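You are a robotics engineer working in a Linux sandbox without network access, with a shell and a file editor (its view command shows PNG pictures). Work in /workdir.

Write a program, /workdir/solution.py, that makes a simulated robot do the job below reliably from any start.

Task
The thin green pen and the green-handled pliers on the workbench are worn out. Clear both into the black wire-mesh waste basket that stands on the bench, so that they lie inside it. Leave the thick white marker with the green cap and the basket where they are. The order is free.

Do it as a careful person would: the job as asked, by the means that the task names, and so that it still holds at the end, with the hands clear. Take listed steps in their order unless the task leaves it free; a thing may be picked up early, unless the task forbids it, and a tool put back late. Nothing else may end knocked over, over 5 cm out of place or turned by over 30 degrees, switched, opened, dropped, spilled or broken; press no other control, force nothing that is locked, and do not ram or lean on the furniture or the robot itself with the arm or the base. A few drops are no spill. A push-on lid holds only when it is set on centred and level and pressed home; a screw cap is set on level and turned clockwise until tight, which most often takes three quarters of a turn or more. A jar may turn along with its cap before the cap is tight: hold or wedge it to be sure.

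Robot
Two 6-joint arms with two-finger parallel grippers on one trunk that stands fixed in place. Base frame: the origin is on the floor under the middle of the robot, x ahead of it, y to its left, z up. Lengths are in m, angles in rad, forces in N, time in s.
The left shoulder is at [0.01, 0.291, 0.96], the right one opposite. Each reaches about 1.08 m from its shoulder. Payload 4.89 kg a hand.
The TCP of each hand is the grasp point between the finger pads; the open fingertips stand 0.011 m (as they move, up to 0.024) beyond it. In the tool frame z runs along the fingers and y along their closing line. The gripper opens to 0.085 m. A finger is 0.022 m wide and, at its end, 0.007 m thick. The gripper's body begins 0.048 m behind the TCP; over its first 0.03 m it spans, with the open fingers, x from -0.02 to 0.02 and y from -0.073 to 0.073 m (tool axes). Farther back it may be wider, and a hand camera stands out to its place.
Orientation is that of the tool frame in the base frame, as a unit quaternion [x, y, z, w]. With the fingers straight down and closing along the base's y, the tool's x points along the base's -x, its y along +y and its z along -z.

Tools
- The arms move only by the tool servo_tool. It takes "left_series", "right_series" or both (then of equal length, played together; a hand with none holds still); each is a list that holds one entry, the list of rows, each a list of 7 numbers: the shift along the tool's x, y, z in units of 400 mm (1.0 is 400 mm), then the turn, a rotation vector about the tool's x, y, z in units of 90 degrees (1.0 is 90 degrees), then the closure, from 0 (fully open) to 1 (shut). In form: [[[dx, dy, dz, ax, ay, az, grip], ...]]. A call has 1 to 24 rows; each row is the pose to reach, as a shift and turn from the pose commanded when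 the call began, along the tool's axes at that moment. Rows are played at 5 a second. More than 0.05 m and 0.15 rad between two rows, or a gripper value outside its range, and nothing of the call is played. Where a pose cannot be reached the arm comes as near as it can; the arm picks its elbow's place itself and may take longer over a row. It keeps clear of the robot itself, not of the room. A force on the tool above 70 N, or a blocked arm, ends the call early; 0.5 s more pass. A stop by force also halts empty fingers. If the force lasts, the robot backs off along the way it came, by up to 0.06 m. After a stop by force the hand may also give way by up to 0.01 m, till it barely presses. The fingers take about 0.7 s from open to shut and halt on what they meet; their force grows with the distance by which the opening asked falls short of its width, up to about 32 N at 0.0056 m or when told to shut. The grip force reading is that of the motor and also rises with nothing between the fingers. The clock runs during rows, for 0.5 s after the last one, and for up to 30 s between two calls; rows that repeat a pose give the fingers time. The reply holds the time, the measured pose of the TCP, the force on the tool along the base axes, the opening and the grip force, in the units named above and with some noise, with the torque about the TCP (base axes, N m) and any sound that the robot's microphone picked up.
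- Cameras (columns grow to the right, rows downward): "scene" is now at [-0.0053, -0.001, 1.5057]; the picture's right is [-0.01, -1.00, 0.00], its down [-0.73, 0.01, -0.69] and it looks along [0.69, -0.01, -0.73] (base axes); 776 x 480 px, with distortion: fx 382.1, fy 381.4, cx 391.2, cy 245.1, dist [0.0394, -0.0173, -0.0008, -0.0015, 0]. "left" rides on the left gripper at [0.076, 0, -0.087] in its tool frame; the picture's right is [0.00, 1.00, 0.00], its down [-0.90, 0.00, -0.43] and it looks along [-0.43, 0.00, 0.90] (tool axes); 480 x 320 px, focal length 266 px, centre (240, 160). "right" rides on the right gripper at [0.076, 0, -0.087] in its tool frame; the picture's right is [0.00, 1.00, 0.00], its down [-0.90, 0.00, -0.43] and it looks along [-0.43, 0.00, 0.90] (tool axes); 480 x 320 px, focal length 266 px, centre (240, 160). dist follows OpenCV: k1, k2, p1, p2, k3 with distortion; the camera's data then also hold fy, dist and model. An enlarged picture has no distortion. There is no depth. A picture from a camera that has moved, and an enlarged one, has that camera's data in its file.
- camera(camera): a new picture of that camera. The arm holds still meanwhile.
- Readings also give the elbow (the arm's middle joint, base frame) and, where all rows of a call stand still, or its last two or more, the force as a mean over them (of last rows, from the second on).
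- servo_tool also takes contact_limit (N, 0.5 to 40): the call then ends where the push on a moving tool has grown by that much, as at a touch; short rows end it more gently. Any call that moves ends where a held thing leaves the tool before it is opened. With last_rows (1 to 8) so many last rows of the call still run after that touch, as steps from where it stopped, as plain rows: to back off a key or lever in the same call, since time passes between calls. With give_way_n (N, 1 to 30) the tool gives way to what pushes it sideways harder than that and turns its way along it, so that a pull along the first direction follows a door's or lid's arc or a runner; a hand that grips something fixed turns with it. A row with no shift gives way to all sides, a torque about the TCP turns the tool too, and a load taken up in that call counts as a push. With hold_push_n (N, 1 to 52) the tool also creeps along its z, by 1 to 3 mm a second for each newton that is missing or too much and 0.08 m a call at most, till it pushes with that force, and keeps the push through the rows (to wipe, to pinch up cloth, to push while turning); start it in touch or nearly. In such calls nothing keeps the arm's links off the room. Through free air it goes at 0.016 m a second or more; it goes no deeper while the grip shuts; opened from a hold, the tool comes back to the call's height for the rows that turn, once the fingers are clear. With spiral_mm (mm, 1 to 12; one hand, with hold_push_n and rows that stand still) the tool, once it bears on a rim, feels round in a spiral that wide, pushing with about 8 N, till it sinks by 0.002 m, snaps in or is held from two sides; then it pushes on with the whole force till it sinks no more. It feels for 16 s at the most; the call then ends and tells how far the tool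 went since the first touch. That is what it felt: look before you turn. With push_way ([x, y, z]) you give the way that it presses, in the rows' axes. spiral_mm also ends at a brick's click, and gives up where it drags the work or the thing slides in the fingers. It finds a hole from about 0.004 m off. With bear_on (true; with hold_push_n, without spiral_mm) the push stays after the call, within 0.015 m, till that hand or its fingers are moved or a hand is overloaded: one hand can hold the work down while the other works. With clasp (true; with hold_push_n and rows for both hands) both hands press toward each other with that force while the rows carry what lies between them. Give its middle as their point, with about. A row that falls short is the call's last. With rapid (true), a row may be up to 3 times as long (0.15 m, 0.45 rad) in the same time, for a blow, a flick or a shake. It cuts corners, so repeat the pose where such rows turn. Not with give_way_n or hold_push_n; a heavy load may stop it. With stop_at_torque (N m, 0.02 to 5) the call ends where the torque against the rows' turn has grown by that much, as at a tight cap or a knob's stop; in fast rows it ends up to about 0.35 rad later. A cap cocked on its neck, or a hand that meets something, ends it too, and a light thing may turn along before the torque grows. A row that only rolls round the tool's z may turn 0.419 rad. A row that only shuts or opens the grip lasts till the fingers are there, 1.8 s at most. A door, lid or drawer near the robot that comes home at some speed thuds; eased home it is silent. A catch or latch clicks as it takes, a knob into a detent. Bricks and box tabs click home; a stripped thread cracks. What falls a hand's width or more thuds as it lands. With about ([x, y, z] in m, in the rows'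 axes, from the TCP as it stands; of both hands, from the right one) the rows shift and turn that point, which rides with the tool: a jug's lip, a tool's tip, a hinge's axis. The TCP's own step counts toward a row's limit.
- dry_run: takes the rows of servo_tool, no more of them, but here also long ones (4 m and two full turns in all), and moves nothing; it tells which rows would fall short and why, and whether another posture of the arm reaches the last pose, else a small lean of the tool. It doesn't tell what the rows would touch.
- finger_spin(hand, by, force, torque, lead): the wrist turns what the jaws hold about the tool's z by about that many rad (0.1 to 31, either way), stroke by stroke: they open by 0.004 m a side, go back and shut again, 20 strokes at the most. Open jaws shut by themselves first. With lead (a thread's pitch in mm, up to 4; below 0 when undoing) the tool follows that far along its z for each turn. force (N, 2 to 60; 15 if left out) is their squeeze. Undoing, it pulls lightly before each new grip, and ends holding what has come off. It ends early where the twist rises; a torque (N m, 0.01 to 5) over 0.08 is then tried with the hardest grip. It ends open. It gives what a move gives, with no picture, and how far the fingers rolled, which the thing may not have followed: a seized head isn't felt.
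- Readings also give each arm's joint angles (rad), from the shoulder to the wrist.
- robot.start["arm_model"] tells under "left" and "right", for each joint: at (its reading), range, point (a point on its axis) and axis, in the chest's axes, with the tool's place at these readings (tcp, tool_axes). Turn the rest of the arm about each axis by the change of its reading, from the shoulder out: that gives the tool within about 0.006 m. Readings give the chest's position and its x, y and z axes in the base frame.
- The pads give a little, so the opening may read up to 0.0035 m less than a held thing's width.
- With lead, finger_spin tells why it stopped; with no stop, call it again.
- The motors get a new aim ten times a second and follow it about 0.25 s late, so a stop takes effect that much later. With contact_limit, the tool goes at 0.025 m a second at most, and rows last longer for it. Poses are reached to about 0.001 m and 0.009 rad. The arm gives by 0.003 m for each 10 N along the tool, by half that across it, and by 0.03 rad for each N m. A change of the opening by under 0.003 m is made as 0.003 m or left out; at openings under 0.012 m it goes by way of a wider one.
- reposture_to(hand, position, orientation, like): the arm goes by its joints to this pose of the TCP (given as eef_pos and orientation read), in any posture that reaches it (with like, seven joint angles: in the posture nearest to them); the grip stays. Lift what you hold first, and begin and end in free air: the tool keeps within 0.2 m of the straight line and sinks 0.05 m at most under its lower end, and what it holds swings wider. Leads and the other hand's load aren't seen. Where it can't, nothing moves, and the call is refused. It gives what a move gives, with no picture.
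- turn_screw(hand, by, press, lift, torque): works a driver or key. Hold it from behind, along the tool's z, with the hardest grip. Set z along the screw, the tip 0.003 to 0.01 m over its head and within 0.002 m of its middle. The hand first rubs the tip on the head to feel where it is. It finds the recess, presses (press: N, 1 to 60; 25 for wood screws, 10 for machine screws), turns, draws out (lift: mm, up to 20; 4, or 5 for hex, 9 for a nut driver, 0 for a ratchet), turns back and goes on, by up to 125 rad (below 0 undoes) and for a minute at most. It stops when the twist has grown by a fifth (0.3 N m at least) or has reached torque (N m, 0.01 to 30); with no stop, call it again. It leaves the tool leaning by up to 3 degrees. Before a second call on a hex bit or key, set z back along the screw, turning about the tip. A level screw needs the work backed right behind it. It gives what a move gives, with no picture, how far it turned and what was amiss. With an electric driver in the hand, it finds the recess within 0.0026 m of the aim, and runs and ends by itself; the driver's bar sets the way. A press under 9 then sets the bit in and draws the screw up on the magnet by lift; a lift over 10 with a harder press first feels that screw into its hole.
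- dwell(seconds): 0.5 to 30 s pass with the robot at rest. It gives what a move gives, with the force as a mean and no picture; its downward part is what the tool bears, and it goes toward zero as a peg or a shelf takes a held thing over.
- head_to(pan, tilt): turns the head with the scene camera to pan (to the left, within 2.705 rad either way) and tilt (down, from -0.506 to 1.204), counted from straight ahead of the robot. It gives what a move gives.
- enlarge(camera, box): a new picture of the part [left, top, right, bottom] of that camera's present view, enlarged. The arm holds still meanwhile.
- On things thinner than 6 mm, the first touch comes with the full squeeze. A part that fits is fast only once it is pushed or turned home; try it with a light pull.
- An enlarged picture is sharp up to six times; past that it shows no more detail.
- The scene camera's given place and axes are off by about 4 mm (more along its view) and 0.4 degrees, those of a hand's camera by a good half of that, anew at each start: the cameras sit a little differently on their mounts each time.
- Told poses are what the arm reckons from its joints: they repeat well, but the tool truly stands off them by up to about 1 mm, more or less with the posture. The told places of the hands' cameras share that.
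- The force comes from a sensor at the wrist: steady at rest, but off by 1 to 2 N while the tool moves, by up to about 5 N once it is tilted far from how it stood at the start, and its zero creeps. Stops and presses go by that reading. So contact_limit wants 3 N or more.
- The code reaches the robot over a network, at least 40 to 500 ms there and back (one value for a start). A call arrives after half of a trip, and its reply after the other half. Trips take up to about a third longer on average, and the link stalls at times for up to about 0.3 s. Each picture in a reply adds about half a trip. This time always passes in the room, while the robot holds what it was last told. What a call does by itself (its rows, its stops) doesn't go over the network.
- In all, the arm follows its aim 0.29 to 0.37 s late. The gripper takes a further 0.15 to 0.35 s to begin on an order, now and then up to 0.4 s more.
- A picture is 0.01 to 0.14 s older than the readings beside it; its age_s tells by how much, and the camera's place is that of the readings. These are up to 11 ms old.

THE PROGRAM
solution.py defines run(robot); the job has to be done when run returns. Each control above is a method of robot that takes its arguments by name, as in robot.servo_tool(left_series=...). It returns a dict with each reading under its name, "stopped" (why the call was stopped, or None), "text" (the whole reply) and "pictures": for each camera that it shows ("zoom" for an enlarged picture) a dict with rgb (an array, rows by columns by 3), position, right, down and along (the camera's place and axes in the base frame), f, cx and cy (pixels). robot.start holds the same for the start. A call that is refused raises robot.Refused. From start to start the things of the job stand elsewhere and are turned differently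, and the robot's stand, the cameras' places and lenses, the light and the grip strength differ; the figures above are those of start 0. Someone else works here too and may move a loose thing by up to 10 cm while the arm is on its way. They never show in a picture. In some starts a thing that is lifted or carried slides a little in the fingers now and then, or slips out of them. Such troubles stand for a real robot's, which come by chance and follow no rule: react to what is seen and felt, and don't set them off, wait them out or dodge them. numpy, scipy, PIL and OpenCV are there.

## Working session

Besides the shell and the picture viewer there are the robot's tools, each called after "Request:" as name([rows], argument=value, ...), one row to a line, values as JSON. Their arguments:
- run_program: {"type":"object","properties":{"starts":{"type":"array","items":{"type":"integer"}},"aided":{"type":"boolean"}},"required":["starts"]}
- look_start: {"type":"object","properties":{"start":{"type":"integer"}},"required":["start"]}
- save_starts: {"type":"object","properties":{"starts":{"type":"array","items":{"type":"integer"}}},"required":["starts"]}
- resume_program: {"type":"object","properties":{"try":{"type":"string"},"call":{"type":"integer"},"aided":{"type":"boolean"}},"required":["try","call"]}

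Start 0 reads:
time_s: 0.0
left_eef_pos: [0.3515, 0.1635, 1.3282]
left_orientation: [0.001, 1.0, 0.0, 0.0]
left_contact_force: [0.0, 0.0, 0.0]
left_ft_torque: [0.0, 0.0, 0.0]
left_gripper_width: 0.0853
left_gripper_force: 0.1
left_joint angles: [0.368, -0.183, 0.0, 1.241, 1.058, 1.571, 0.368]
left_elbow: [-0.0149, 0.4409, 1.3778]
right_eef_pos: [0.3657, -0.1291, 1.2617]
right_orientation: [0.0, 1.0, 0.001, 0.0]
right_contact_force: [0.0, 0.0, 0.0]
right_ft_torque: [0.0, 0.0, 0.0]
right_gripper_width: 0.0853
right_gripper_force: 0.1
right_joint angles: [0.436, -0.169, 0.0, 1.415, 1.246, 1.569, 0.438]
right_elbow: [-0.0079, -0.444, 1.379]
chest position: [0.0, -0.0002, 0.96]
chest axes: [[1.0, 0.0, 0.0], [0.0, 1.0, 0.0], [0.0, 0.0, 1.0]]
head pan, tilt: [-0.012, 0.815]
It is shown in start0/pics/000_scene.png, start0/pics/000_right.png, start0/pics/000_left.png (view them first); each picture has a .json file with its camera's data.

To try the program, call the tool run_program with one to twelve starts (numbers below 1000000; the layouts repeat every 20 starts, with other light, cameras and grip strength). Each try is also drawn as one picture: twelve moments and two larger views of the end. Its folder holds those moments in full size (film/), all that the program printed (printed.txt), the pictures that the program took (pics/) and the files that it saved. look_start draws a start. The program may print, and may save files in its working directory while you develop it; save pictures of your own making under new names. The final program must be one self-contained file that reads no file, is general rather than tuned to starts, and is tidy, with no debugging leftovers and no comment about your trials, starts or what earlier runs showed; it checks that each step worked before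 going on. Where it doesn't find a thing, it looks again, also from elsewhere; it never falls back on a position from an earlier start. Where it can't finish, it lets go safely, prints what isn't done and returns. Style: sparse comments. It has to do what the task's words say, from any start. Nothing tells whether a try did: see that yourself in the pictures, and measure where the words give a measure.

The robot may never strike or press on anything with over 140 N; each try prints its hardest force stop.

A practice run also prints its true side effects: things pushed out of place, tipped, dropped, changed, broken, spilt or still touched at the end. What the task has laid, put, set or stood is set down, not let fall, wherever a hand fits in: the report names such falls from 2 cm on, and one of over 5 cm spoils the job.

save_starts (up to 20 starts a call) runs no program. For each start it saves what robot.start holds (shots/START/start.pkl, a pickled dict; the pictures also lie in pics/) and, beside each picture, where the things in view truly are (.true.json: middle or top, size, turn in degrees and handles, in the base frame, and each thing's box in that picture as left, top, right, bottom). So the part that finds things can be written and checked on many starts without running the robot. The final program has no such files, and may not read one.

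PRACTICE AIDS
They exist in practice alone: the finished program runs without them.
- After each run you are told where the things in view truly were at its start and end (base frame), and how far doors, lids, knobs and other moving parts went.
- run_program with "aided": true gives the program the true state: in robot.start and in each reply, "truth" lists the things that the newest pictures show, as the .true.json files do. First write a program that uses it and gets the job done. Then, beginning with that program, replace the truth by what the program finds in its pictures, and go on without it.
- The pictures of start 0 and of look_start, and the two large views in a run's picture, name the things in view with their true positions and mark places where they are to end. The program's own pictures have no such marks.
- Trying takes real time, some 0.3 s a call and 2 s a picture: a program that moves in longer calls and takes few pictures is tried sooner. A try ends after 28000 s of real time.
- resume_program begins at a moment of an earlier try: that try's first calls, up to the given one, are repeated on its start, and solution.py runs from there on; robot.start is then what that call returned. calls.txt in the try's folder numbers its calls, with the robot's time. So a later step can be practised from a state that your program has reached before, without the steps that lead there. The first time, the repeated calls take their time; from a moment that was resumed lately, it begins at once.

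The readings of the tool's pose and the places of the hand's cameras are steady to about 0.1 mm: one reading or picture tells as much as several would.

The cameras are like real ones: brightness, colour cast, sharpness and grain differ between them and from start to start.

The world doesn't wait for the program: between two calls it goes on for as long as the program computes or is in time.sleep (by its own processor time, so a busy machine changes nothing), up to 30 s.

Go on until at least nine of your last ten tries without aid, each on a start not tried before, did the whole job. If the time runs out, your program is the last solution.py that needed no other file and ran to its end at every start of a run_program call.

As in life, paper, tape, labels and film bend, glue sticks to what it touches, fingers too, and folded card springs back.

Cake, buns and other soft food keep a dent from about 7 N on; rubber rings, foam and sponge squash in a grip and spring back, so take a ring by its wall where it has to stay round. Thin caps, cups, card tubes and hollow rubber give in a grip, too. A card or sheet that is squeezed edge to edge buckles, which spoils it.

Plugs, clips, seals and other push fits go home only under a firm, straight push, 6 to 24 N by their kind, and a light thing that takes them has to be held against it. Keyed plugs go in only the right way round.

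```bash
cd /workdir; ls -laR . | head -50; cat start0/pics/*.json; nproc; free -g; python3 -c "import cv2, scipy, numpy; print(cv2.__version__, scipy.__version__, numpy.__version__)"; pip list 2>/dev/null
```

```text
.:
total 16
drwxr-xr-x  4 agent agent 4096 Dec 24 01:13 .
drwxr-xr-x 22 root  root  4096 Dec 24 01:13 ..
drwxr-xr-x  2 agent agent 4096 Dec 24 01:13 pics
drwxr-xr-x  3 agent agent 4096 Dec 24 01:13 start0

./pics:
total 8
drwxr-xr-x 2 agent agent 4096 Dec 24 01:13 .
drwxr-xr-x 4 agent agent 4096 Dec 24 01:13 ..

./start0:
total 12
drwxr-xr-x 3 agent agent 4096 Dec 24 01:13 .
drwxr-xr-x 4 agent agent 4096 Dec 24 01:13 ..
drwxr-xr-x 2 agent agent 4096 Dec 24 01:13 pics

./start0/pics:
total 1040
drwxr-xr-x 2 agent agent   4096 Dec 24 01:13 .
drwxr-xr-x 3 agent agent   4096 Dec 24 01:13 ..
-rw-r--r-- 1 agent agent    194 Jan  1  1970 000_left.json
-rw-r--r-- 1 agent agent 233315 Jan  1  1970 000_left.png
-rw-r--r-- 1 agent agent    192 Jan  1  1970 000_right.json
-rw-r--r-- 1 agent agent 252819 Jan  1  1970 000_right.png
-rw-r--r-- 1 agent agent    279 Jan  1  1970 000_scene.json
-rw-r--r-- 1 agent agent 555351 Jan  1  1970 000_scene.png
{"position": [0.276, 0.164, 1.4155], "right": [0.001, 1.0, -0.0005], "down": [0.9036, -0.0007, 0.4284], "along": [0.4284, -0.0009, -0.9036], "f": 266.3, "cx": 240.0, "cy": 160.0, "age_s": 0.047}{"position": [0.29, -0.129, 1.349], "right": [0.0008, 1.0, 0.0011], "down": [0.9035, -0.0012, 0.4286], "along": [0.4286, 0.0007, -0.9035], "f": 266.3, "cx": 240.0, "cy": 160.0, "age_s": 0.025}{"position": [-0.0053, -0.001, 1.5057], "right": [-0.0117, -0.9999, 0.0], "down": [-0.7279, 0.0085, -0.6856], "along": [0.6856, -0.008, -0.7279], "f": 382.1, "cx": 391.2, "cy": 245.1, "fy": 381.4, "dist": [0.0394, -0.0173, -0.0008, -0.0015, 0], "model":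 "radial", "age_s": 0.027}2
               total        used        free      shared  buff/cache   available
Mem:               3           0           3           0           0           3
Swap:              0           0           0
4.12.0 1.16.1 2.3.5
```

View /workdir/start0/pics/000_scene.png

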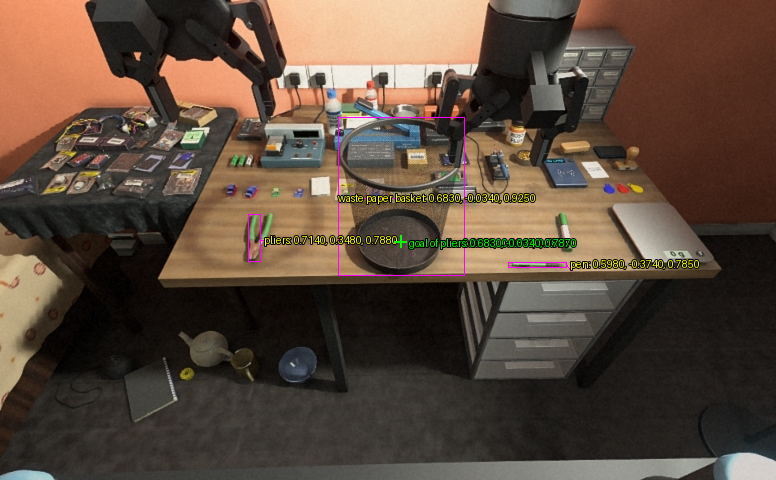

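View /workdir/start0/pics/000_right.png

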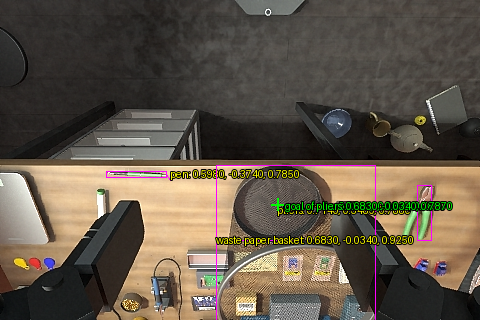

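View /workdir/start0/pics/000_left.png

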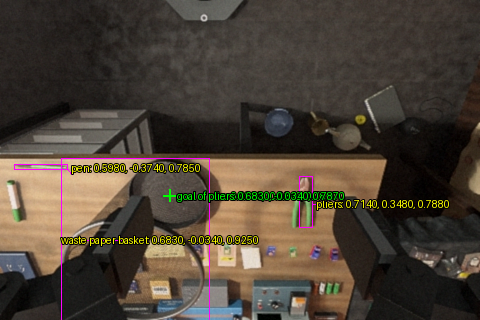

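Request:
save_starts(starts=[0,1,2,3,4,5,6,7,8,9,10,11,12,13,14,15,16,17,18,19])

```text
shots/0: start.pkl, pics/000_scene.true.json, pics/000_right.true.json, pics/000_left.true.json
shots/1: start.pkl, pics/000_scene.true.json, pics/000_right.true.json, pics/000_left.true.json
shots/2: start.pkl, pics/000_scene.true.json, pics/000_right.true.json, pics/000_left.true.json
shots/3: start.pkl, pics/000_scene.true.json, pics/000_right.true.json, pics/000_left.true.json
shots/4: start.pkl, pics/000_scene.true.json, pics/000_right.true.json, pics/000_left.true.json
shots/5: start.pkl, pics/000_scene.true.json, pics/000_right.true.json, pics/000_left.true.json
shots/6: start.pkl, pics/000_scene.true.json, pics/000_right.true.json, pics/000_left.true.json
shots/7: start.pkl, pics/000_scene.true.json, pics/000_right.true.json, pics/000_left.true.json
shots/8: start.pkl, pics/000_scene.true.json, pics/000_right.true.json, pics/000_left.true.json
shots/9: start.pkl, pics/000_scene.true.json, pics/000_right.true.json, pics/000_left.true.json
shots/10: start.pkl, pics/000_scene.true.json, pics/000_right.true.json, pics/000_left.true.json
shots/11: start.pkl, pics/000_scene.true.json, pics/000_right.true.json, pics/000_left.true.json
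shots/12: start.pkl, pics/000_scene.true.json, pics/000_right.true.json, pics/000_left.true.json
shots/13: start.pkl, pics/000_scene.true.json, pics/000_right.true.json, pics/000_left.true.json
shots/14: start.pkl, pics/000_scene.true.json, pics/000_right.true.json, pics/000_left.true.json
shots/15: start.pkl, pics/000_scene.true.json, pics/000_right.true.json, pics/000_left.true.json
shots/16: start.pkl, pics/000_scene.true.json, pics/000_right.true.json, pics/000_left.true.json
shots/17: start.pkl, pics/000_scene.true.json, pics/000_right.true.json, pics/000_left.true.json
shots/18: start.pkl, pics/000_scene.true.json, pics/000_right.true.json, pics/000_left.true.json
shots/19: start.pkl, pics/000_scene.true.json, pics/000_right.true.json, pics/000_left.true.json
```

```bash
cd /workdir; ls -R shots/0; cat shots/0/pics/000_scene.true.json; echo; python3 -c "
import pickle
s=pickle.load(open('shots/0/start.pkl','rb'))
for k,v in s.items():
    if k=='pictures':
        for c,p in v.items(): print(c,{a:(b if a!='rgb' else b.shape) for a,b in p.items()})
    else: print(k,repr(v))
"
for i in $(seq 0 19); do echo $i; cat shots/$i/pics/000_scene.true.json | tr -d ' \n'; echo; done
```

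```text
shots/0:
pics
start.pkl

shots/0/pics:
000_left.json
000_left.png
000_left.true.json
000_right.json
000_right.png
000_right.true.json
000_scene.json
000_scene.png
000_scene.true.json
{"time_s": 0.0, "things": [{"name": "pen", "centre": [0.598, -0.374, 0.785], "size": [0.142, 0.012, 0.01], "yaw": -93.0, "tilt": 0, "foot_top_z": [0.78, 0.79], "box": [508, 262, 566, 267]}, {"name": "waste paper basket", "centre": [0.683, -0.034, 0.925], "size": [0.26, 0.26, 0.29], "yaw": -172.0, "tilt": 0, "foot_top_z": [0.78, 1.07], "box": [338, 117, 464, 275]}, {"name": "pliers", "centre": [0.714, 0.348, 0.788], "size": [0.173, 0.04, 0.016], "yaw": -177.0, "tilt": 1, "foot_top_z": [0.778, 0.797], "handles": [[0.754, 0.342, 0.787]], "box": [248, 214, 260, 261]}]}
stopped None
text 'time_s: 0.0\nleft_eef_pos: [0.3515, 0.1635, 1.3282]\nleft_orientation: [0.001, 1.0, 0.0, 0.0]\nleft_contact_force: [0.0, 0.0, 0.0]\nleft_ft_torque: [0.0, 0.0, 0.0]\nleft_gripper_width: 0.0853\nleft_gripper_force: 0.1\nleft_joint angles: [0.368, -0.183, 0.0, 1.241, 1.058, 1.571, 0.368]\nleft_elbow: [-0.0149, 0.4409, 1.3778]\nright_eef_pos: [0.3657, -0.1291, 1.2617]\nright_orientation: [0.0, 1.0, 0.001, 0.0]\nright_contact_force: [0.0, 0.0, 0.0]\nright_ft_torque: [0.0, 0.0, 0.0]\nright_gripper_width: 0.0853\nright_gripper_force: 0.1\nright_joint angles: [0.436, -0.169, 0.0, 1.415, 1.246, 1.569, 0.438]\nright_elbow: [-0.0079, -0.444, 1.379]\nchest position: [0.0, -0.0002, 0.96]\nchest axes: [[1.0, 0.0, 0.0], [0.0, 1.0, 0.0], [0.0, 0.0, 1.0]]\nhead pan, tilt: [-0.012, 0.815]'
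time_s 0.0
left_eef_pos [0.3515, 0.1635, 1.3282]
left_orientation [0.001, 1.0, 0.0, 0.0]
left_contact_force [0.0, 0.0, 0.0]
left_ft_torque [0.0, 0.0, 0.0]
left_gripper_width 0.0853
left_gripper_force 0.1
left_joint angles [0.368, -0.183, 0.0, 1.241, 1.058, 1.571, 0.368]
left_elbow [-0.0149, 0.4409, 1.3778]
right_eef_pos [0.3657, -0.1291, 1.2617]
right_orientation [0.0, 1.0, 0.001, 0.0]
right_contact_force [0.0, 0.0, 0.0]
right_ft_torque [0.0, 0.0, 0.0]
right_gripper_width 0.0853
right_gripper_force 0.1
right_joint angles [0.436, -0.169, 0.0, 1.415, 1.246, 1.569, 0.438]
right_elbow [-0.0079, -0.444, 1.379]
chest position [0.0, -0.0002, 0.96]
chest axes [[1.0, 0.0, 0.0], [0.0, 1.0, 0.0], [0.0, 0.0, 1.0]]
head pan, tilt [-0.012, 0.815]
scene {'position': array([-5.3000e-03, -1.0000e-03,  1.5057e+00]), 'right': array([-0.0117, -0.9999,  0.    ]), 'down': array([-0.7279,  0.0085, -0.6856]), 'along': array([ 0.6856, -0.008 , -0.7279]), 'f': 382.1, 'cx': 391.2, 'cy': 245.1, 'fy': 381.4, 'dist': array([ 0.0394, -0.0173, -0.0008, -0.0015,  0.    ]), 'model': 'radial', 'age_s': 0.027, 'rgb': (480, 776, 3)}
right {'position': array([ 0.29 , -0.129,  1.349]), 'right': array([8.0e-04, 1.0e+00, 1.1e-03]), 'down': array([ 0.9035, -0.0012,  0.4286]), 'along': array([ 4.286e-01,  7.000e-04, -9.035e-01]), 'f': 266.3, 'cx': 240.0, 'cy': 160.0, 'age_s': 0.025, 'rgb': (320, 480, 3)}
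left {'position': array([0.276 , 0.164 , 1.4155]), 'right': array([ 1.e-03,  1.e+00, -5.e-04]), 'down': array([ 9.036e-01, -7.000e-04,  4.284e-01]), 'along': array([ 4.284e-01, -9.000e-04, -9.036e-01]), 'f': 266.3, 'cx': 240.0, 'cy': 160.0, 'age_s': 0.047, 'rgb': (320, 480, 3)}
arm_model {'left': {'at': [0.36844, -0.18274, 0.0, 1.24075, 1.05784, 1.56992, 0.36757], 'range': [[-2.96706, 2.96706], [-1.65806, 1.95477], [0.0, 0.0], [0.03491, 2.86234], [-1.15192, 4.76475], [-2.96706, 2.96706], [-3.05433, 3.05433]], 'point': [[0.06, 0.42, 0.0], [0.0103, 0.2913, 0.0], [0.0103, 0.2913, 0.0], [-0.0146, 0.4413, 0.4179], [0.3041, 0.3183, 0.6102], [0.2583, 0.1998, 0.6102], [0.3516, 0.1637, 0.5102]], 'axis': [[0.0, 0.0, -1.0], [0.3602, 0.9329, 0.0], [0.0, 0.0, 0.0], [0.3602, 0.9329, 0.0], [-0.3602, -0.9329, 0.0], [0.9329, -0.3602, -0.0001], [0.0004, 0.0007, 1.0]], 'slides': [False, False, False, False, False, False, False], 'tcp': [0.3515, 0.1636, 0.3682], 'tool_axes': [[-1.0, 0.0009, 0.0004], [0.0009, 1.0, -0.0007], [-0.0004, -0.0007, -1.0]]}, 'right': {'at': [0.43668, -0.1693, 0.0, 1.41599, 1.24669, 1.56992, 0.4372], 'range': [[-2.96706, 2.96706], [-1.65806, 1.95477], [0.0, 0.0], [0.03491, 2.86234], [-1.15192, 4.76475], [-2.96706, 2.96706], [-3.05433, 3.05433]], 'point': [[0.06, -0.42, 0.0], [0.0016, -0.2949, 0.0], [0.0016, -0.2949, 0.0], [-0.0079, -0.4439, 0.4189], [0.3289, -0.2868, 0.5438], [0.2751, -0.1717, 0.5438], [0.3657, -0.1293, 0.4438]], 'axis': [[0.0, 0.0, 1.0], [-0.4229, 0.9062, 0.0], [0.0, 0.0, 0.0], [-0.4229, 0.9062, 0.0], [0.4229, -0.9062, 0.0], [-0.9062, -0.4229, -0.0001], [-0.0003, 0.0009, -1.0]], 'slides': [False, False, False, False, False, False, False], 'tcp': [0.3657, -0.1292, 0.3018], 'tool_axes': [[-1.0, 0.0006, 0.0003], [0.0006, 1.0, 0.0009], [-0.0003, 0.0009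, -1.0]]}}
0
{"time_s":0.0,"things":[{"name":"pen","centre":[0.598,-0.374,0.785],"size":[0.142,0.012,0.01],"yaw":-93.0,"tilt":0,"foot_top_z":[0.78,0.79],"box":[508,262,566,267]},{"name":"wastepaperbasket","centre":[0.683,-0.034,0.925],"size":[0.26,0.26,0.29],"yaw":-172.0,"tilt":0,"foot_top_z":[0.78,1.07],"box":[338,117,464,275]},{"name":"pliers","centre":[0.714,0.348,0.788],"size":[0.173,0.04,0.016],"yaw":-177.0,"tilt":1,"foot_top_z":[0.778,0.797],"handles":[[0.754,0.342,0.787]],"box":[248,214,260,261]}]}
1
{"time_s":0.0,"things":[{"name":"pen","centre":[0.753,-0.176,0.785],"size":[0.142,0.012,0.01],"yaw":98.0,"tilt":0,"foot_top_z":[0.78,0.79],"box":[435,306,476,311]},{"name":"wastepaperbasket","centre":[0.77,0.05,0.925],"size":[0.26,0.26,0.29],"yaw":-90.0,"tilt":0,"foot_top_z":[0.78,1.07],"box":[344,212,428,326]},{"name":"pliers","centre":[0.77,0.424,0.788],"size":[0.173,0.04,0.016],"yaw":-19.0,"tilt":1,"foot_top_z":[0.778,0.797],"handles":[[0.735,0.445,0.787]],"box":[267,280,296,316]}]}
2
{"time_s":0.0,"things":[{"name":"pen","centre":[0.649,-0.201,0.785],"size":[0.142,0.012,0.01],"yaw":-36.0,"tilt":0,"foot_top_z":[0.78,0.79],"box":[482,341,506,368]},{"name":"wastepaperbasket","centre":[0.72,0.05,0.925],"size":[0.26,0.26,0.29],"yaw":-90.0,"tilt":0,"foot_top_z":[0.78,1.07],"box":[373,233,465,353]},{"name":"pliers","centre":[0.652,0.416,0.788],"size":[0.173,0.04,0.016],"yaw":-108.0,"tilt":1,"foot_top_z":[0.778,0.797],"handles":[[0.672,0.453,0.787]],"box":[278,320,326,335]}]}
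3
{"time_s":0.0,"things":[{"name":"pen","centre":[0.618,-0.416,0.785],"size":[0.142,0.012,0.01],"yaw":91.0,"tilt":0,"foot_top_z":[0.78,0.79],"box":[545,360,602,367]},{"name":"wastepaperbasket","centre":[0.72,-0.05,0.925],"size":[0.26,0.26,0.29],"yaw":-90.0,"tilt":0,"foot_top_z":[0.78,1.07],"box":[386,219,492,355]},{"name":"pliers","centre":[0.642,0.447,0.788],"size":[0.173,0.04,0.016],"yaw":69.0,"tilt":1,"foot_top_z":[0.778,0.797],"handles":[[0.621,0.412,0.787]],"box":[229,325,284,343]}]}
4
{"time_s":0.0,"things":[{"name":"pen","centre":[0.684,-0.254,0.785],"size":[0.142,0.012,0.01],"yaw":50.0,"tilt":0,"foot_top_z":[0.78,0.79],"box":[468,340,515,367]},{"name":"wastepaperbasket","centre":[0.72,0.0,0.925],"size":[0.26,0.26,0.29],"yaw":-90.0,"tilt":0,"foot_top_z":[0.78,1.07],"box":[341,230,451,374]},{"name":"pliers","centre":[0.749,0.192,0.788],"size":[0.173,0.04,0.016],"yaw":180.0,"tilt":1,"foot_top_z":[0.778,0.797],"handles":[[0.789,0.184,0.787]],"box":[321,312,333,357]}]}
5
{"time_s":0.0,"things":[{"name":"pen","centre":[0.593,-0.304,0.785],"size":[0.142,0.012,0.01],"yaw":105.0,"tilt":0,"foot_top_z":[0.78,0.79],"box":[459,236,503,250]},{"name":"wastepaperbasket","centre":[0.67,-0.05,0.925],"size":[0.26,0.26,0.29],"yaw":-90.0,"tilt":0,"foot_top_z":[0.78,1.07],"box":[336,116,447,256]},{"name":"pliers","centre":[0.582,0.362,0.788],"size":[0.173,0.04,0.016],"yaw":-66.0,"tilt":1,"foot_top_z":[0.778,0.797],"handles":[[0.573,0.402,0.787]],"box":[212,243,274,275]}]}
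6
{"time_s":0.0,"things":[{"name":"pen","centre":[0.589,-0.205,0.785],"size":[0.142,0.012,0.01],"yaw":43.0,"tilt":0,"foot_top_z":[0.78,0.79],"box":[469,287,513,322]},{"name":"wastepaperbasket","centre":[0.67,0.0,0.925],"size":[0.26,0.26,0.29],"yaw":-90.0,"tilt":0,"foot_top_z":[0.78,1.07],"box":[359,163,475,308]},{"name":"pliers","centre":[0.661,0.298,0.788],"size":[0.173,0.04,0.016],"yaw":52.0,"tilt":1,"foot_top_z":[0.778,0.797],"handles":[[0.63,0.271,0.787]],"box":[284,259,331,288]}]}
7
{"time_s":0.0,"things":[{"name":"pen","centre":[0.804,-0.324,0.785],"size":[0.142,0.012,0.01],"yaw":-4.0,"tilt":0,"foot_top_z":[0.78,0.79],"box":[507,207,517,241]},{"name":"wastepaperbasket","centre":[0.74,0.037,0.925],"size":[0.26,0.26,0.29],"yaw":-88.0,"tilt":0,"foot_top_z":[0.78,1.07],"box":[324,115,443,265]},{"name":"pliers","centre":[0.738,0.456,0.788],"size":[0.173,0.04,0.016],"yaw":-164.0,"tilt":1,"foot_top_z":[0.778,0.797],"handles":[[0.779,0.46,0.787]],"box":[224,212,239,254]}]}
8
{"time_s":0.0,"things":[{"name":"pen","centre":[0.633,-0.218,0.785],"size":[0.142,0.012,0.01],"yaw":-95.0,"tilt":0,"foot_top_z":[0.78,0.79],"box":[486,263,547,274]},{"name":"wastepaperbasket","centre":[0.67,0.0,0.925],"size":[0.26,0.26,0.29],"yaw":-90.0,"tilt":0,"foot_top_z":[0.78,1.07],"box":[370,120,502,285]},{"name":"pliers","centre":[0.685,0.268,0.788],"size":[0.173,0.04,0.016],"yaw":-168.0,"tilt":1,"foot_top_z":[0.778,0.797],"handles":[[0.727,0.269,0.787]],"box":[316,214,330,262]}]}
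9
{"time_s":0.0,"things":[{"name":"pen","centre":[0.712,-0.224,0.785],"size":[0.142,0.012,0.01],"yaw":-86.0,"tilt":0,"foot_top_z":[0.78,0.79],"box":[545,243,597,257]},{"name":"wastepaperbasket","centre":[0.67,0.0,0.925],"size":[0.26,0.26,0.29],"yaw":-90.0,"tilt":0,"foot_top_z":[0.78,1.07],"box":[456,127,583,266]},{"name":"pliers","centre":[0.645,0.462,0.788],"size":[0.173,0.04,0.016],"yaw":-153.0,"tilt":1,"foot_top_z":[0.778,0.797],"handles":[[0.684,0.474,0.787]],"box":[348,183,359,218]}]}
10
{"time_s":0.0,"things":[{"name":"pen","centre":[0.862,-0.338,0.785],"size":[0.142,0.012,0.01],"yaw":-167.0,"tilt":0,"foot_top_z":[0.78,0.79],"box":[568,296,591,334]},{"name":"wastepaperbasket","centre":[0.72,0.05,0.925],"size":[0.26,0.26,0.29],"yaw":-90.0,"tilt":0,"foot_top_z":[0.78,1.07],"box":[378,209,499,365]},{"name":"pliers","centre":[0.679,0.256,0.788],"size":[0.173,0.04,0.016],"yaw":-177.0,"tilt":1,"foot_top_z":[0.778,0.797],"handles":[[0.72,0.251,0.787]],"box":[341,306,354,357]}]}
11
{"time_s":0.0,"things":[{"name":"pen","centre":[0.599,-0.291,0.785],"size":[0.142,0.012,0.01],"yaw":14.0,"tilt":0,"foot_top_z":[0.78,0.79],"box":[433,270,457,301]},{"name":"wastepaperbasket","centre":[0.67,-0.05,0.925],"size":[0.26,0.26,0.29],"yaw":-90.0,"tilt":0,"foot_top_z":[0.78,1.07],"box":[310,180,409,305]},{"name":"pliers","centre":[0.758,0.427,0.788],"size":[0.173,0.04,0.016],"yaw":-75.0,"tilt":1,"foot_top_z":[0.778,0.797],"handles":[[0.755,0.468,0.787]],"box":[184,265,244,291]}]}
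12
{"time_s":0.0,"things":[{"name":"pen","centre":[0.667,-0.199,0.785],"size":[0.142,0.012,0.01],"yaw":51.0,"tilt":0,"foot_top_z":[0.78,0.79],"box":[422,263,472,287]},{"name":"wastepaperbasket","centre":[0.72,0.05,0.925],"size":[0.26,0.26,0.29],"yaw":-90.0,"tilt":0,"foot_top_z":[0.78,1.07],"box":[271,137,398,297]},{"name":"pliers","centre":[0.722,0.383,0.788],"size":[0.173,0.04,0.016],"yaw":144.0,"tilt":1,"foot_top_z":[0.778,0.797],"handles":[[0.75,0.352,0.787]],"box":[184,247,237,296]}]}
13
{"time_s":0.0,"things":[{"name":"pen","centre":[0.82,-0.228,0.785],"size":[0.142,0.012,0.01],"yaw":136.0,"tilt":0,"foot_top_z":[0.78,0.79],"box":[459,253,486,276]},{"name":"wastepaperbasket","centre":[0.77,0.0,0.925],"size":[0.26,0.26,0.29],"yaw":-90.0,"tilt":0,"foot_top_z":[0.78,1.07],"box":[345,166,451,302]},{"name":"pliers","centre":[0.789,0.46,0.788],"size":[0.173,0.04,0.016],"yaw":2.0,"tilt":1,"foot_top_z":[0.778,0.797],"handles":[[0.749,0.467,0.787]],"box":[237,247,250,289]}]}
14
{"time_s":0.0,"things":[{"name":"pen","centre":[0.913,-0.388,0.785],"size":[0.142,0.012,0.01],"yaw":-153.0,"tilt":0,"foot_top_z":[0.78,0.79],"box":[532,181,560,208]},{"name":"wastepaperbasket","centre":[0.72,0.0,0.925],"size":[0.26,0.26,0.29],"yaw":-90.0,"tilt":0,"foot_top_z":[0.78,1.07],"box":[380,114,489,252]},{"name":"pliers","centre":[0.791,0.426,0.788],"size":[0.173,0.04,0.016],"yaw":104.0,"tilt":1,"foot_top_z":[0.778,0.797],"handles":[[0.793,0.385,0.787]],"box":[269,191,324,204]}]}
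15
{"time_s":0.0,"things":[{"name":"pen","centre":[0.725,-0.18,0.785],"size":[0.142,0.012,0.01],"yaw":81.0,"tilt":0,"foot_top_z":[0.78,0.79],"box":[489,323,540,338]},{"name":"wastepaperbasket","centre":[0.72,0.05,0.925],"size":[0.26,0.26,0.29],"yaw":-90.0,"tilt":0,"foot_top_z":[0.78,1.07],"box":[396,218,497,346]},{"name":"pliers","centre":[0.684,0.509,0.788],"size":[0.173,0.04,0.016],"yaw":-3.0,"tilt":1,"foot_top_z":[0.778,0.797],"handles":[[0.644,0.519,0.787]],"box":[285,283,308,322]}]}
16
{"time_s":0.0,"things":[{"name":"pen","centre":[0.735,-0.275,0.785],"size":[0.142,0.012,0.01],"yaw":31.0,"tilt":0,"foot_top_z":[0.78,0.79],"box":[573,336,617,383]},{"name":"wastepaperbasket","centre":[0.72,0.0,0.925],"size":[0.26,0.26,0.29],"yaw":-90.0,"tilt":0,"foot_top_z":[0.78,1.07],"box":[425,212,556,377]},{"name":"pliers","centre":[0.816,0.371,0.788],"size":[0.173,0.04,0.016],"yaw":92.0,"tilt":1,"foot_top_z":[0.778,0.797],"handles":[[0.81,0.33,0.787]],"box":[312,286,374,295]}]}
17
{"time_s":0.0,"things":[{"name":"pen","centre":[0.712,-0.377,0.785],"size":[0.142,0.012,0.01],"yaw":-3.0,"tilt":0,"foot_top_z":[0.78,0.79],"box":[555,313,568,352]},{"name":"wastepaperbasket","centre":[0.67,0.0,0.925],"size":[0.26,0.26,0.29],"yaw":-90.0,"tilt":0,"foot_top_z":[0.78,1.07],"box":[379,220,489,361]},{"name":"pliers","centre":[0.713,0.32,0.788],"size":[0.173,0.04,0.016],"yaw":-34.0,"tilt":1,"foot_top_z":[0.778,0.797],"handles":[[0.683,0.349,0.787]],"box":[301,289,342,326]}]}
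18
{"time_s":0.0,"things":[{"name":"pen","centre":[0.727,-0.309,0.785],"size":[0.142,0.012,0.01],"yaw":-159.0,"tilt":0,"foot_top_z":[0.78,0.79],"box":[467,295,493,323]},{"name":"wastepaperbasket","centre":[0.72,0.0,0.925],"size":[0.26,0.26,0.29],"yaw":-90.0,"tilt":0,"foot_top_z":[0.78,1.07],"box":[338,218,432,340]},{"name":"pliers","centre":[0.667,0.471,0.788],"size":[0.173,0.04,0.016],"yaw":-78.0,"tilt":1,"foot_top_z":[0.778,0.797],"handles":[[0.666,0.513,0.787]],"box":[201,319,264,341]}]}
19
{"time_s":0.0,"things":[{"name":"pen","centre":[0.913,-0.377,0.785],"size":[0.142,0.012,0.01],"yaw":-172.0,"tilt":0,"foot_top_z":[0.78,0.79],"box":[538,255,558,287]},{"name":"wastepaperbasket","centre":[0.72,0.05,0.925],"size":[0.26,0.26,0.29],"yaw":-90.0,"tilt":0,"foot_top_z":[0.78,1.07],"box":[340,189,459,342]},{"name":"pliers","centre":[0.663,0.473,0.788],"size":[0.173,0.04,0.016],"yaw":-79.0,"tilt":1,"foot_top_z":[0.778,0.797],"handles":[[0.663,0.514,0.787]],"box":[193,307,267,326]}]}
```

```bash
cd /workdir; mkdir -p dev; cat > dev/mont.py <<'E'
import cv2, numpy as np
for k in range(5):
    ims=[cv2.imread(f'shots/{i}/pics/000_scene.png') for i in range(4*k,4*k+4)]
    print([i.shape for i in ims])
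    ims=[cv2.resize(i,(970,600),interpolation=cv2.INTER_CUBIC) for i in ims]
    cv2.imwrite(f'dev/m{k}.png',np.vstack([np.hstack(ims[:2]),np.hstack(ims[2:])]))
E
python3 dev/mont.py; python3 -c "
import pickle
for i in range(20):
    s=pickle.load(open(f'shots/{i}/start.pkl','rb'))
    p=s['pictures']
    print(i,s['left_eef_pos'],s['right_eef_pos'],s['left_orientation'],s['chest position'],s['head pan, tilt'],p['scene']['position'],p['scene']['f'],p['scene']['dist'],p['scene'].get('model'),p['left']['f'],p['right']['f'],p['left'].get('dist'))
"
```

```text
[(480, 776, 3), (480, 776, 3), (480, 776, 3), (480, 776, 3)]
[(480, 776, 3), (480, 776, 3), (480, 776, 3), (480, 776, 3)]
[(480, 776, 3), (480, 776, 3), (480, 776, 3), (480, 776, 3)]
[(480, 776, 3), (480, 776, 3), (480, 776, 3), (480, 776, 3)]
[(480, 776, 3), (480, 776, 3), (480, 776, 3), (480, 776, 3)]
0 [0.3515, 0.1635, 1.3282] [0.3657, -0.1291, 1.2617] [0.001, 1.0, 0.0, 0.0] [0.0, -0.0002, 0.96] [-0.012, 0.815] [-5.3000e-03 -1.0000e-03  1.5057e+00] 382.1 [ 0.0394 -0.0173 -0.0008 -0.0015  0.    ] radial 266.3 266.3 None
1 [0.3398, 0.1879, 1.3114] [0.3792, -0.0817, 1.2614] [0.0, 1.0, 0.0, -0.001] [-0.0001, -0.0, 0.9601] [0.052, 0.572] [0.0041 0.0047 1.5267] 301.5 [ 0.0394 -0.0173 -0.0008 -0.0015  0.    ] radial 266.3 266.3 None
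2 [0.398, 0.2574, 1.2933] [0.3829, -0.0676, 1.328] [0.001, 1.0, 0.0, 0.001] [-0.0002, -0.0, 0.96] [0.162, 0.55] [0.0037 0.0147 1.5287] 299.0 [ 0.0394 -0.0173 -0.0008 -0.0015  0.    ] radial 266.3 266.3 None
3 [0.4224, 0.2158, 1.2605] [0.3631, -0.1369, 1.332] [0.0, 1.0, 0.0, -0.001] [-0.0001, 0.0001, 0.9599] [0.089, 0.581] [0.0038 0.008  1.5256] 340.6 [ 0.0394 -0.0173 -0.0008 -0.0015  0.    ] radial 266.3 266.3 None
4 [0.3475, 0.172, 1.3188] [0.3377, -0.1914, 1.3033] [-0.001, 1.0, 0.002, 0.0] [-0.0, 0.0, 0.9598] [0.012, 0.546] [5.000e-03 1.100e-03 1.529e+00] 360.3 [ 0.0394 -0.0173 -0.0008 -0.0015  0.    ] radial 266.3 266.3 None
5 [0.3627, 0.1379, 1.2613] [0.3414, -0.1837, 1.3253] [0.0, 1.0, 0.0, 0.0] [0.0001, 0.0, 0.9599] [-0.065, 0.859] [-0.0076 -0.0051  1.5023] 325.7 [ 0.0394 -0.0173 -0.0008 -0.0015  0.    ] radial 266.3 266.3 None
6 [0.4181, 0.2236, 1.2613] [0.4302, -0.2005, 1.2608] [0.001, 1.0, -0.001, 0.001] [-0.0001, 0.0, 0.9599] [0.08, 0.733] [-0.0018  0.0067  1.5125] 348.9 [ 0.0394 -0.0173 -0.0008 -0.0015  0.    ] radial 266.3 266.3 None
7 [0.4176, 0.2235, 1.2612] [0.37, -0.1162, 1.2607] [0.0, 1.0, -0.002, 0.0] [-0.0, -0.0, 0.96] [0.028, 0.796] [-0.0043  0.0022  1.5074] 375.5 [ 0.0394 -0.0173 -0.0008 -0.0015  0.    ] radial 266.3 266.3 None
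8 [0.338, 0.1909, 1.2937] [0.3634, -0.1354, 1.2903] [0.0, 1.0, 0.0, 0.0] [-0.0001, -0.0001, 0.9601] [0.117, 0.799] [-0.0045  0.0096  1.5065] 394.7 [ 0.0394 -0.0173 -0.0008 -0.0015  0.    ] radial 266.3 266.3 None
9 [0.4694, 0.3074, 1.2606] [0.3805, -0.0756, 1.2613] [0.001, 1.0, 0.001, 0.001] [-0.0001, 0.0, 0.9599] [0.414, 0.892] [-0.0158  0.0308  1.4996] 309.5 [ 0.0394 -0.0173 -0.0008 -0.0015  0.    ] radial 266.3 266.3 None
10 [0.3588, 0.1482, 1.3043] [0.3551, -0.1569, 1.3113] [0.0, 1.0, 0.0, 0.0] [-0.0002, 0.0, 0.96] [0.19, 0.592] [0.002  0.017  1.5248] 386.4 [ 0.0394 -0.0173 -0.0008 -0.0015  0.    ] radial 266.3 266.3 None
11 [0.4213, 0.2189, 1.261] [0.3507, -0.1661, 1.3271] [0.0, 1.0, 0.0, 0.001] [-0.0001, -0.0001, 0.9601] [-0.171, 0.723] [-0.0022 -0.0144  1.5135] 301.5 [ 0.0394 -0.0173 -0.0008 -0.0015  0.    ] radial 266.3 266.3 None
12 [0.4672, 0.3101, 1.2609] [0.3802, -0.0752, 1.2611] [0.0, 1.0, 0.0, 0.0] [-0.0, 0.0, 0.9601] [-0.073, 0.737] [-0.0018 -0.0061  1.5123] 396.8 [ 0.0394 -0.0173 -0.0008 -0.0015  0.    ] radial 266.3 266.3 None
13 [0.422, 0.2164, 1.2607] [0.379, -0.0809, 1.2607] [0.0, 1.0, 0.0, -0.001] [-0.0001, 0.0002, 0.9602] [0.019, 0.681] [6.000e-04 1.700e-03 1.517e+00] 357.0 [ 0.0394 -0.0173 -0.0008 -0.0015  0.    ] radial 266.3 266.3 None
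14 [0.3645, 0.1335, 1.2614] [0.4366, -0.1851, 1.261] [0.0, 1.0, 0.0, 0.0] [0.0, 0.0001, 0.9601] [0.131, 0.848] [-0.0076  0.0103  1.5031] 329.4 [ 0.0394 -0.0173 -0.0008 -0.0015  0.    ] radial 266.3 266.3 None
15 [0.4164, 0.2258, 1.261] [0.3789, -0.0825, 1.3187] [0.001, 1.0, 0.001, -0.001] [-0.0001, 0.0001, 0.9602] [0.236, 0.585] [1.5000e-03 2.1000e-02 1.5255e+00] 314.4 [ 0.0394 -0.0173 -0.0008 -0.0015  0.    ] radial 266.3 266.3 None
16 [0.4346, 0.1907, 1.2611] [0.3622, -0.1382, 1.3106] [0.0, 1.0, 0.0, 0.0] [-0.0, 0.0001, 0.9601] [0.253, 0.588] [9.0000e-04 2.2500e-02 1.5251e+00] 399.5 [ 0.0394 -0.0173 -0.0008 -0.0015  0.    ] radial 266.3 266.3 None
17 [0.37, 0.1176, 1.261] [0.3369, -0.1918, 1.3362] [0.0, 1.0, 0.0, 0.0] [-0.0, -0.0, 0.9599] [0.131, 0.6] [0.0026 0.0117 1.5241] 334.3 [ 0.0394 -0.0173 -0.0008 -0.0015  0.    ] radial 266.3 266.3 None
18 [0.3336, 0.1986, 1.3446] [0.3551, -0.1569, 1.3067] [0.0, 1.0, 0.0, 0.0] [0.0, 0.0001, 0.96] [-0.024, 0.585] [ 0.0038 -0.0022  1.5254] 302.4 [ 0.0394 -0.0173 -0.0008 -0.0015  0.    ] radial 266.3 266.3 None
19 [0.4405, 0.1744, 1.2604] [0.3596, -0.1455, 1.3291] [0.001, 1.0, 0.001, -0.001] [0.0001, -0.0001, 0.9599] [0.075, 0.642] [0.0017 0.0065 1.5204] 386.6 [ 0.0394 -0.0173 -0.0008 -0.0015  0.    ] radial 266.3 266.3 None
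```

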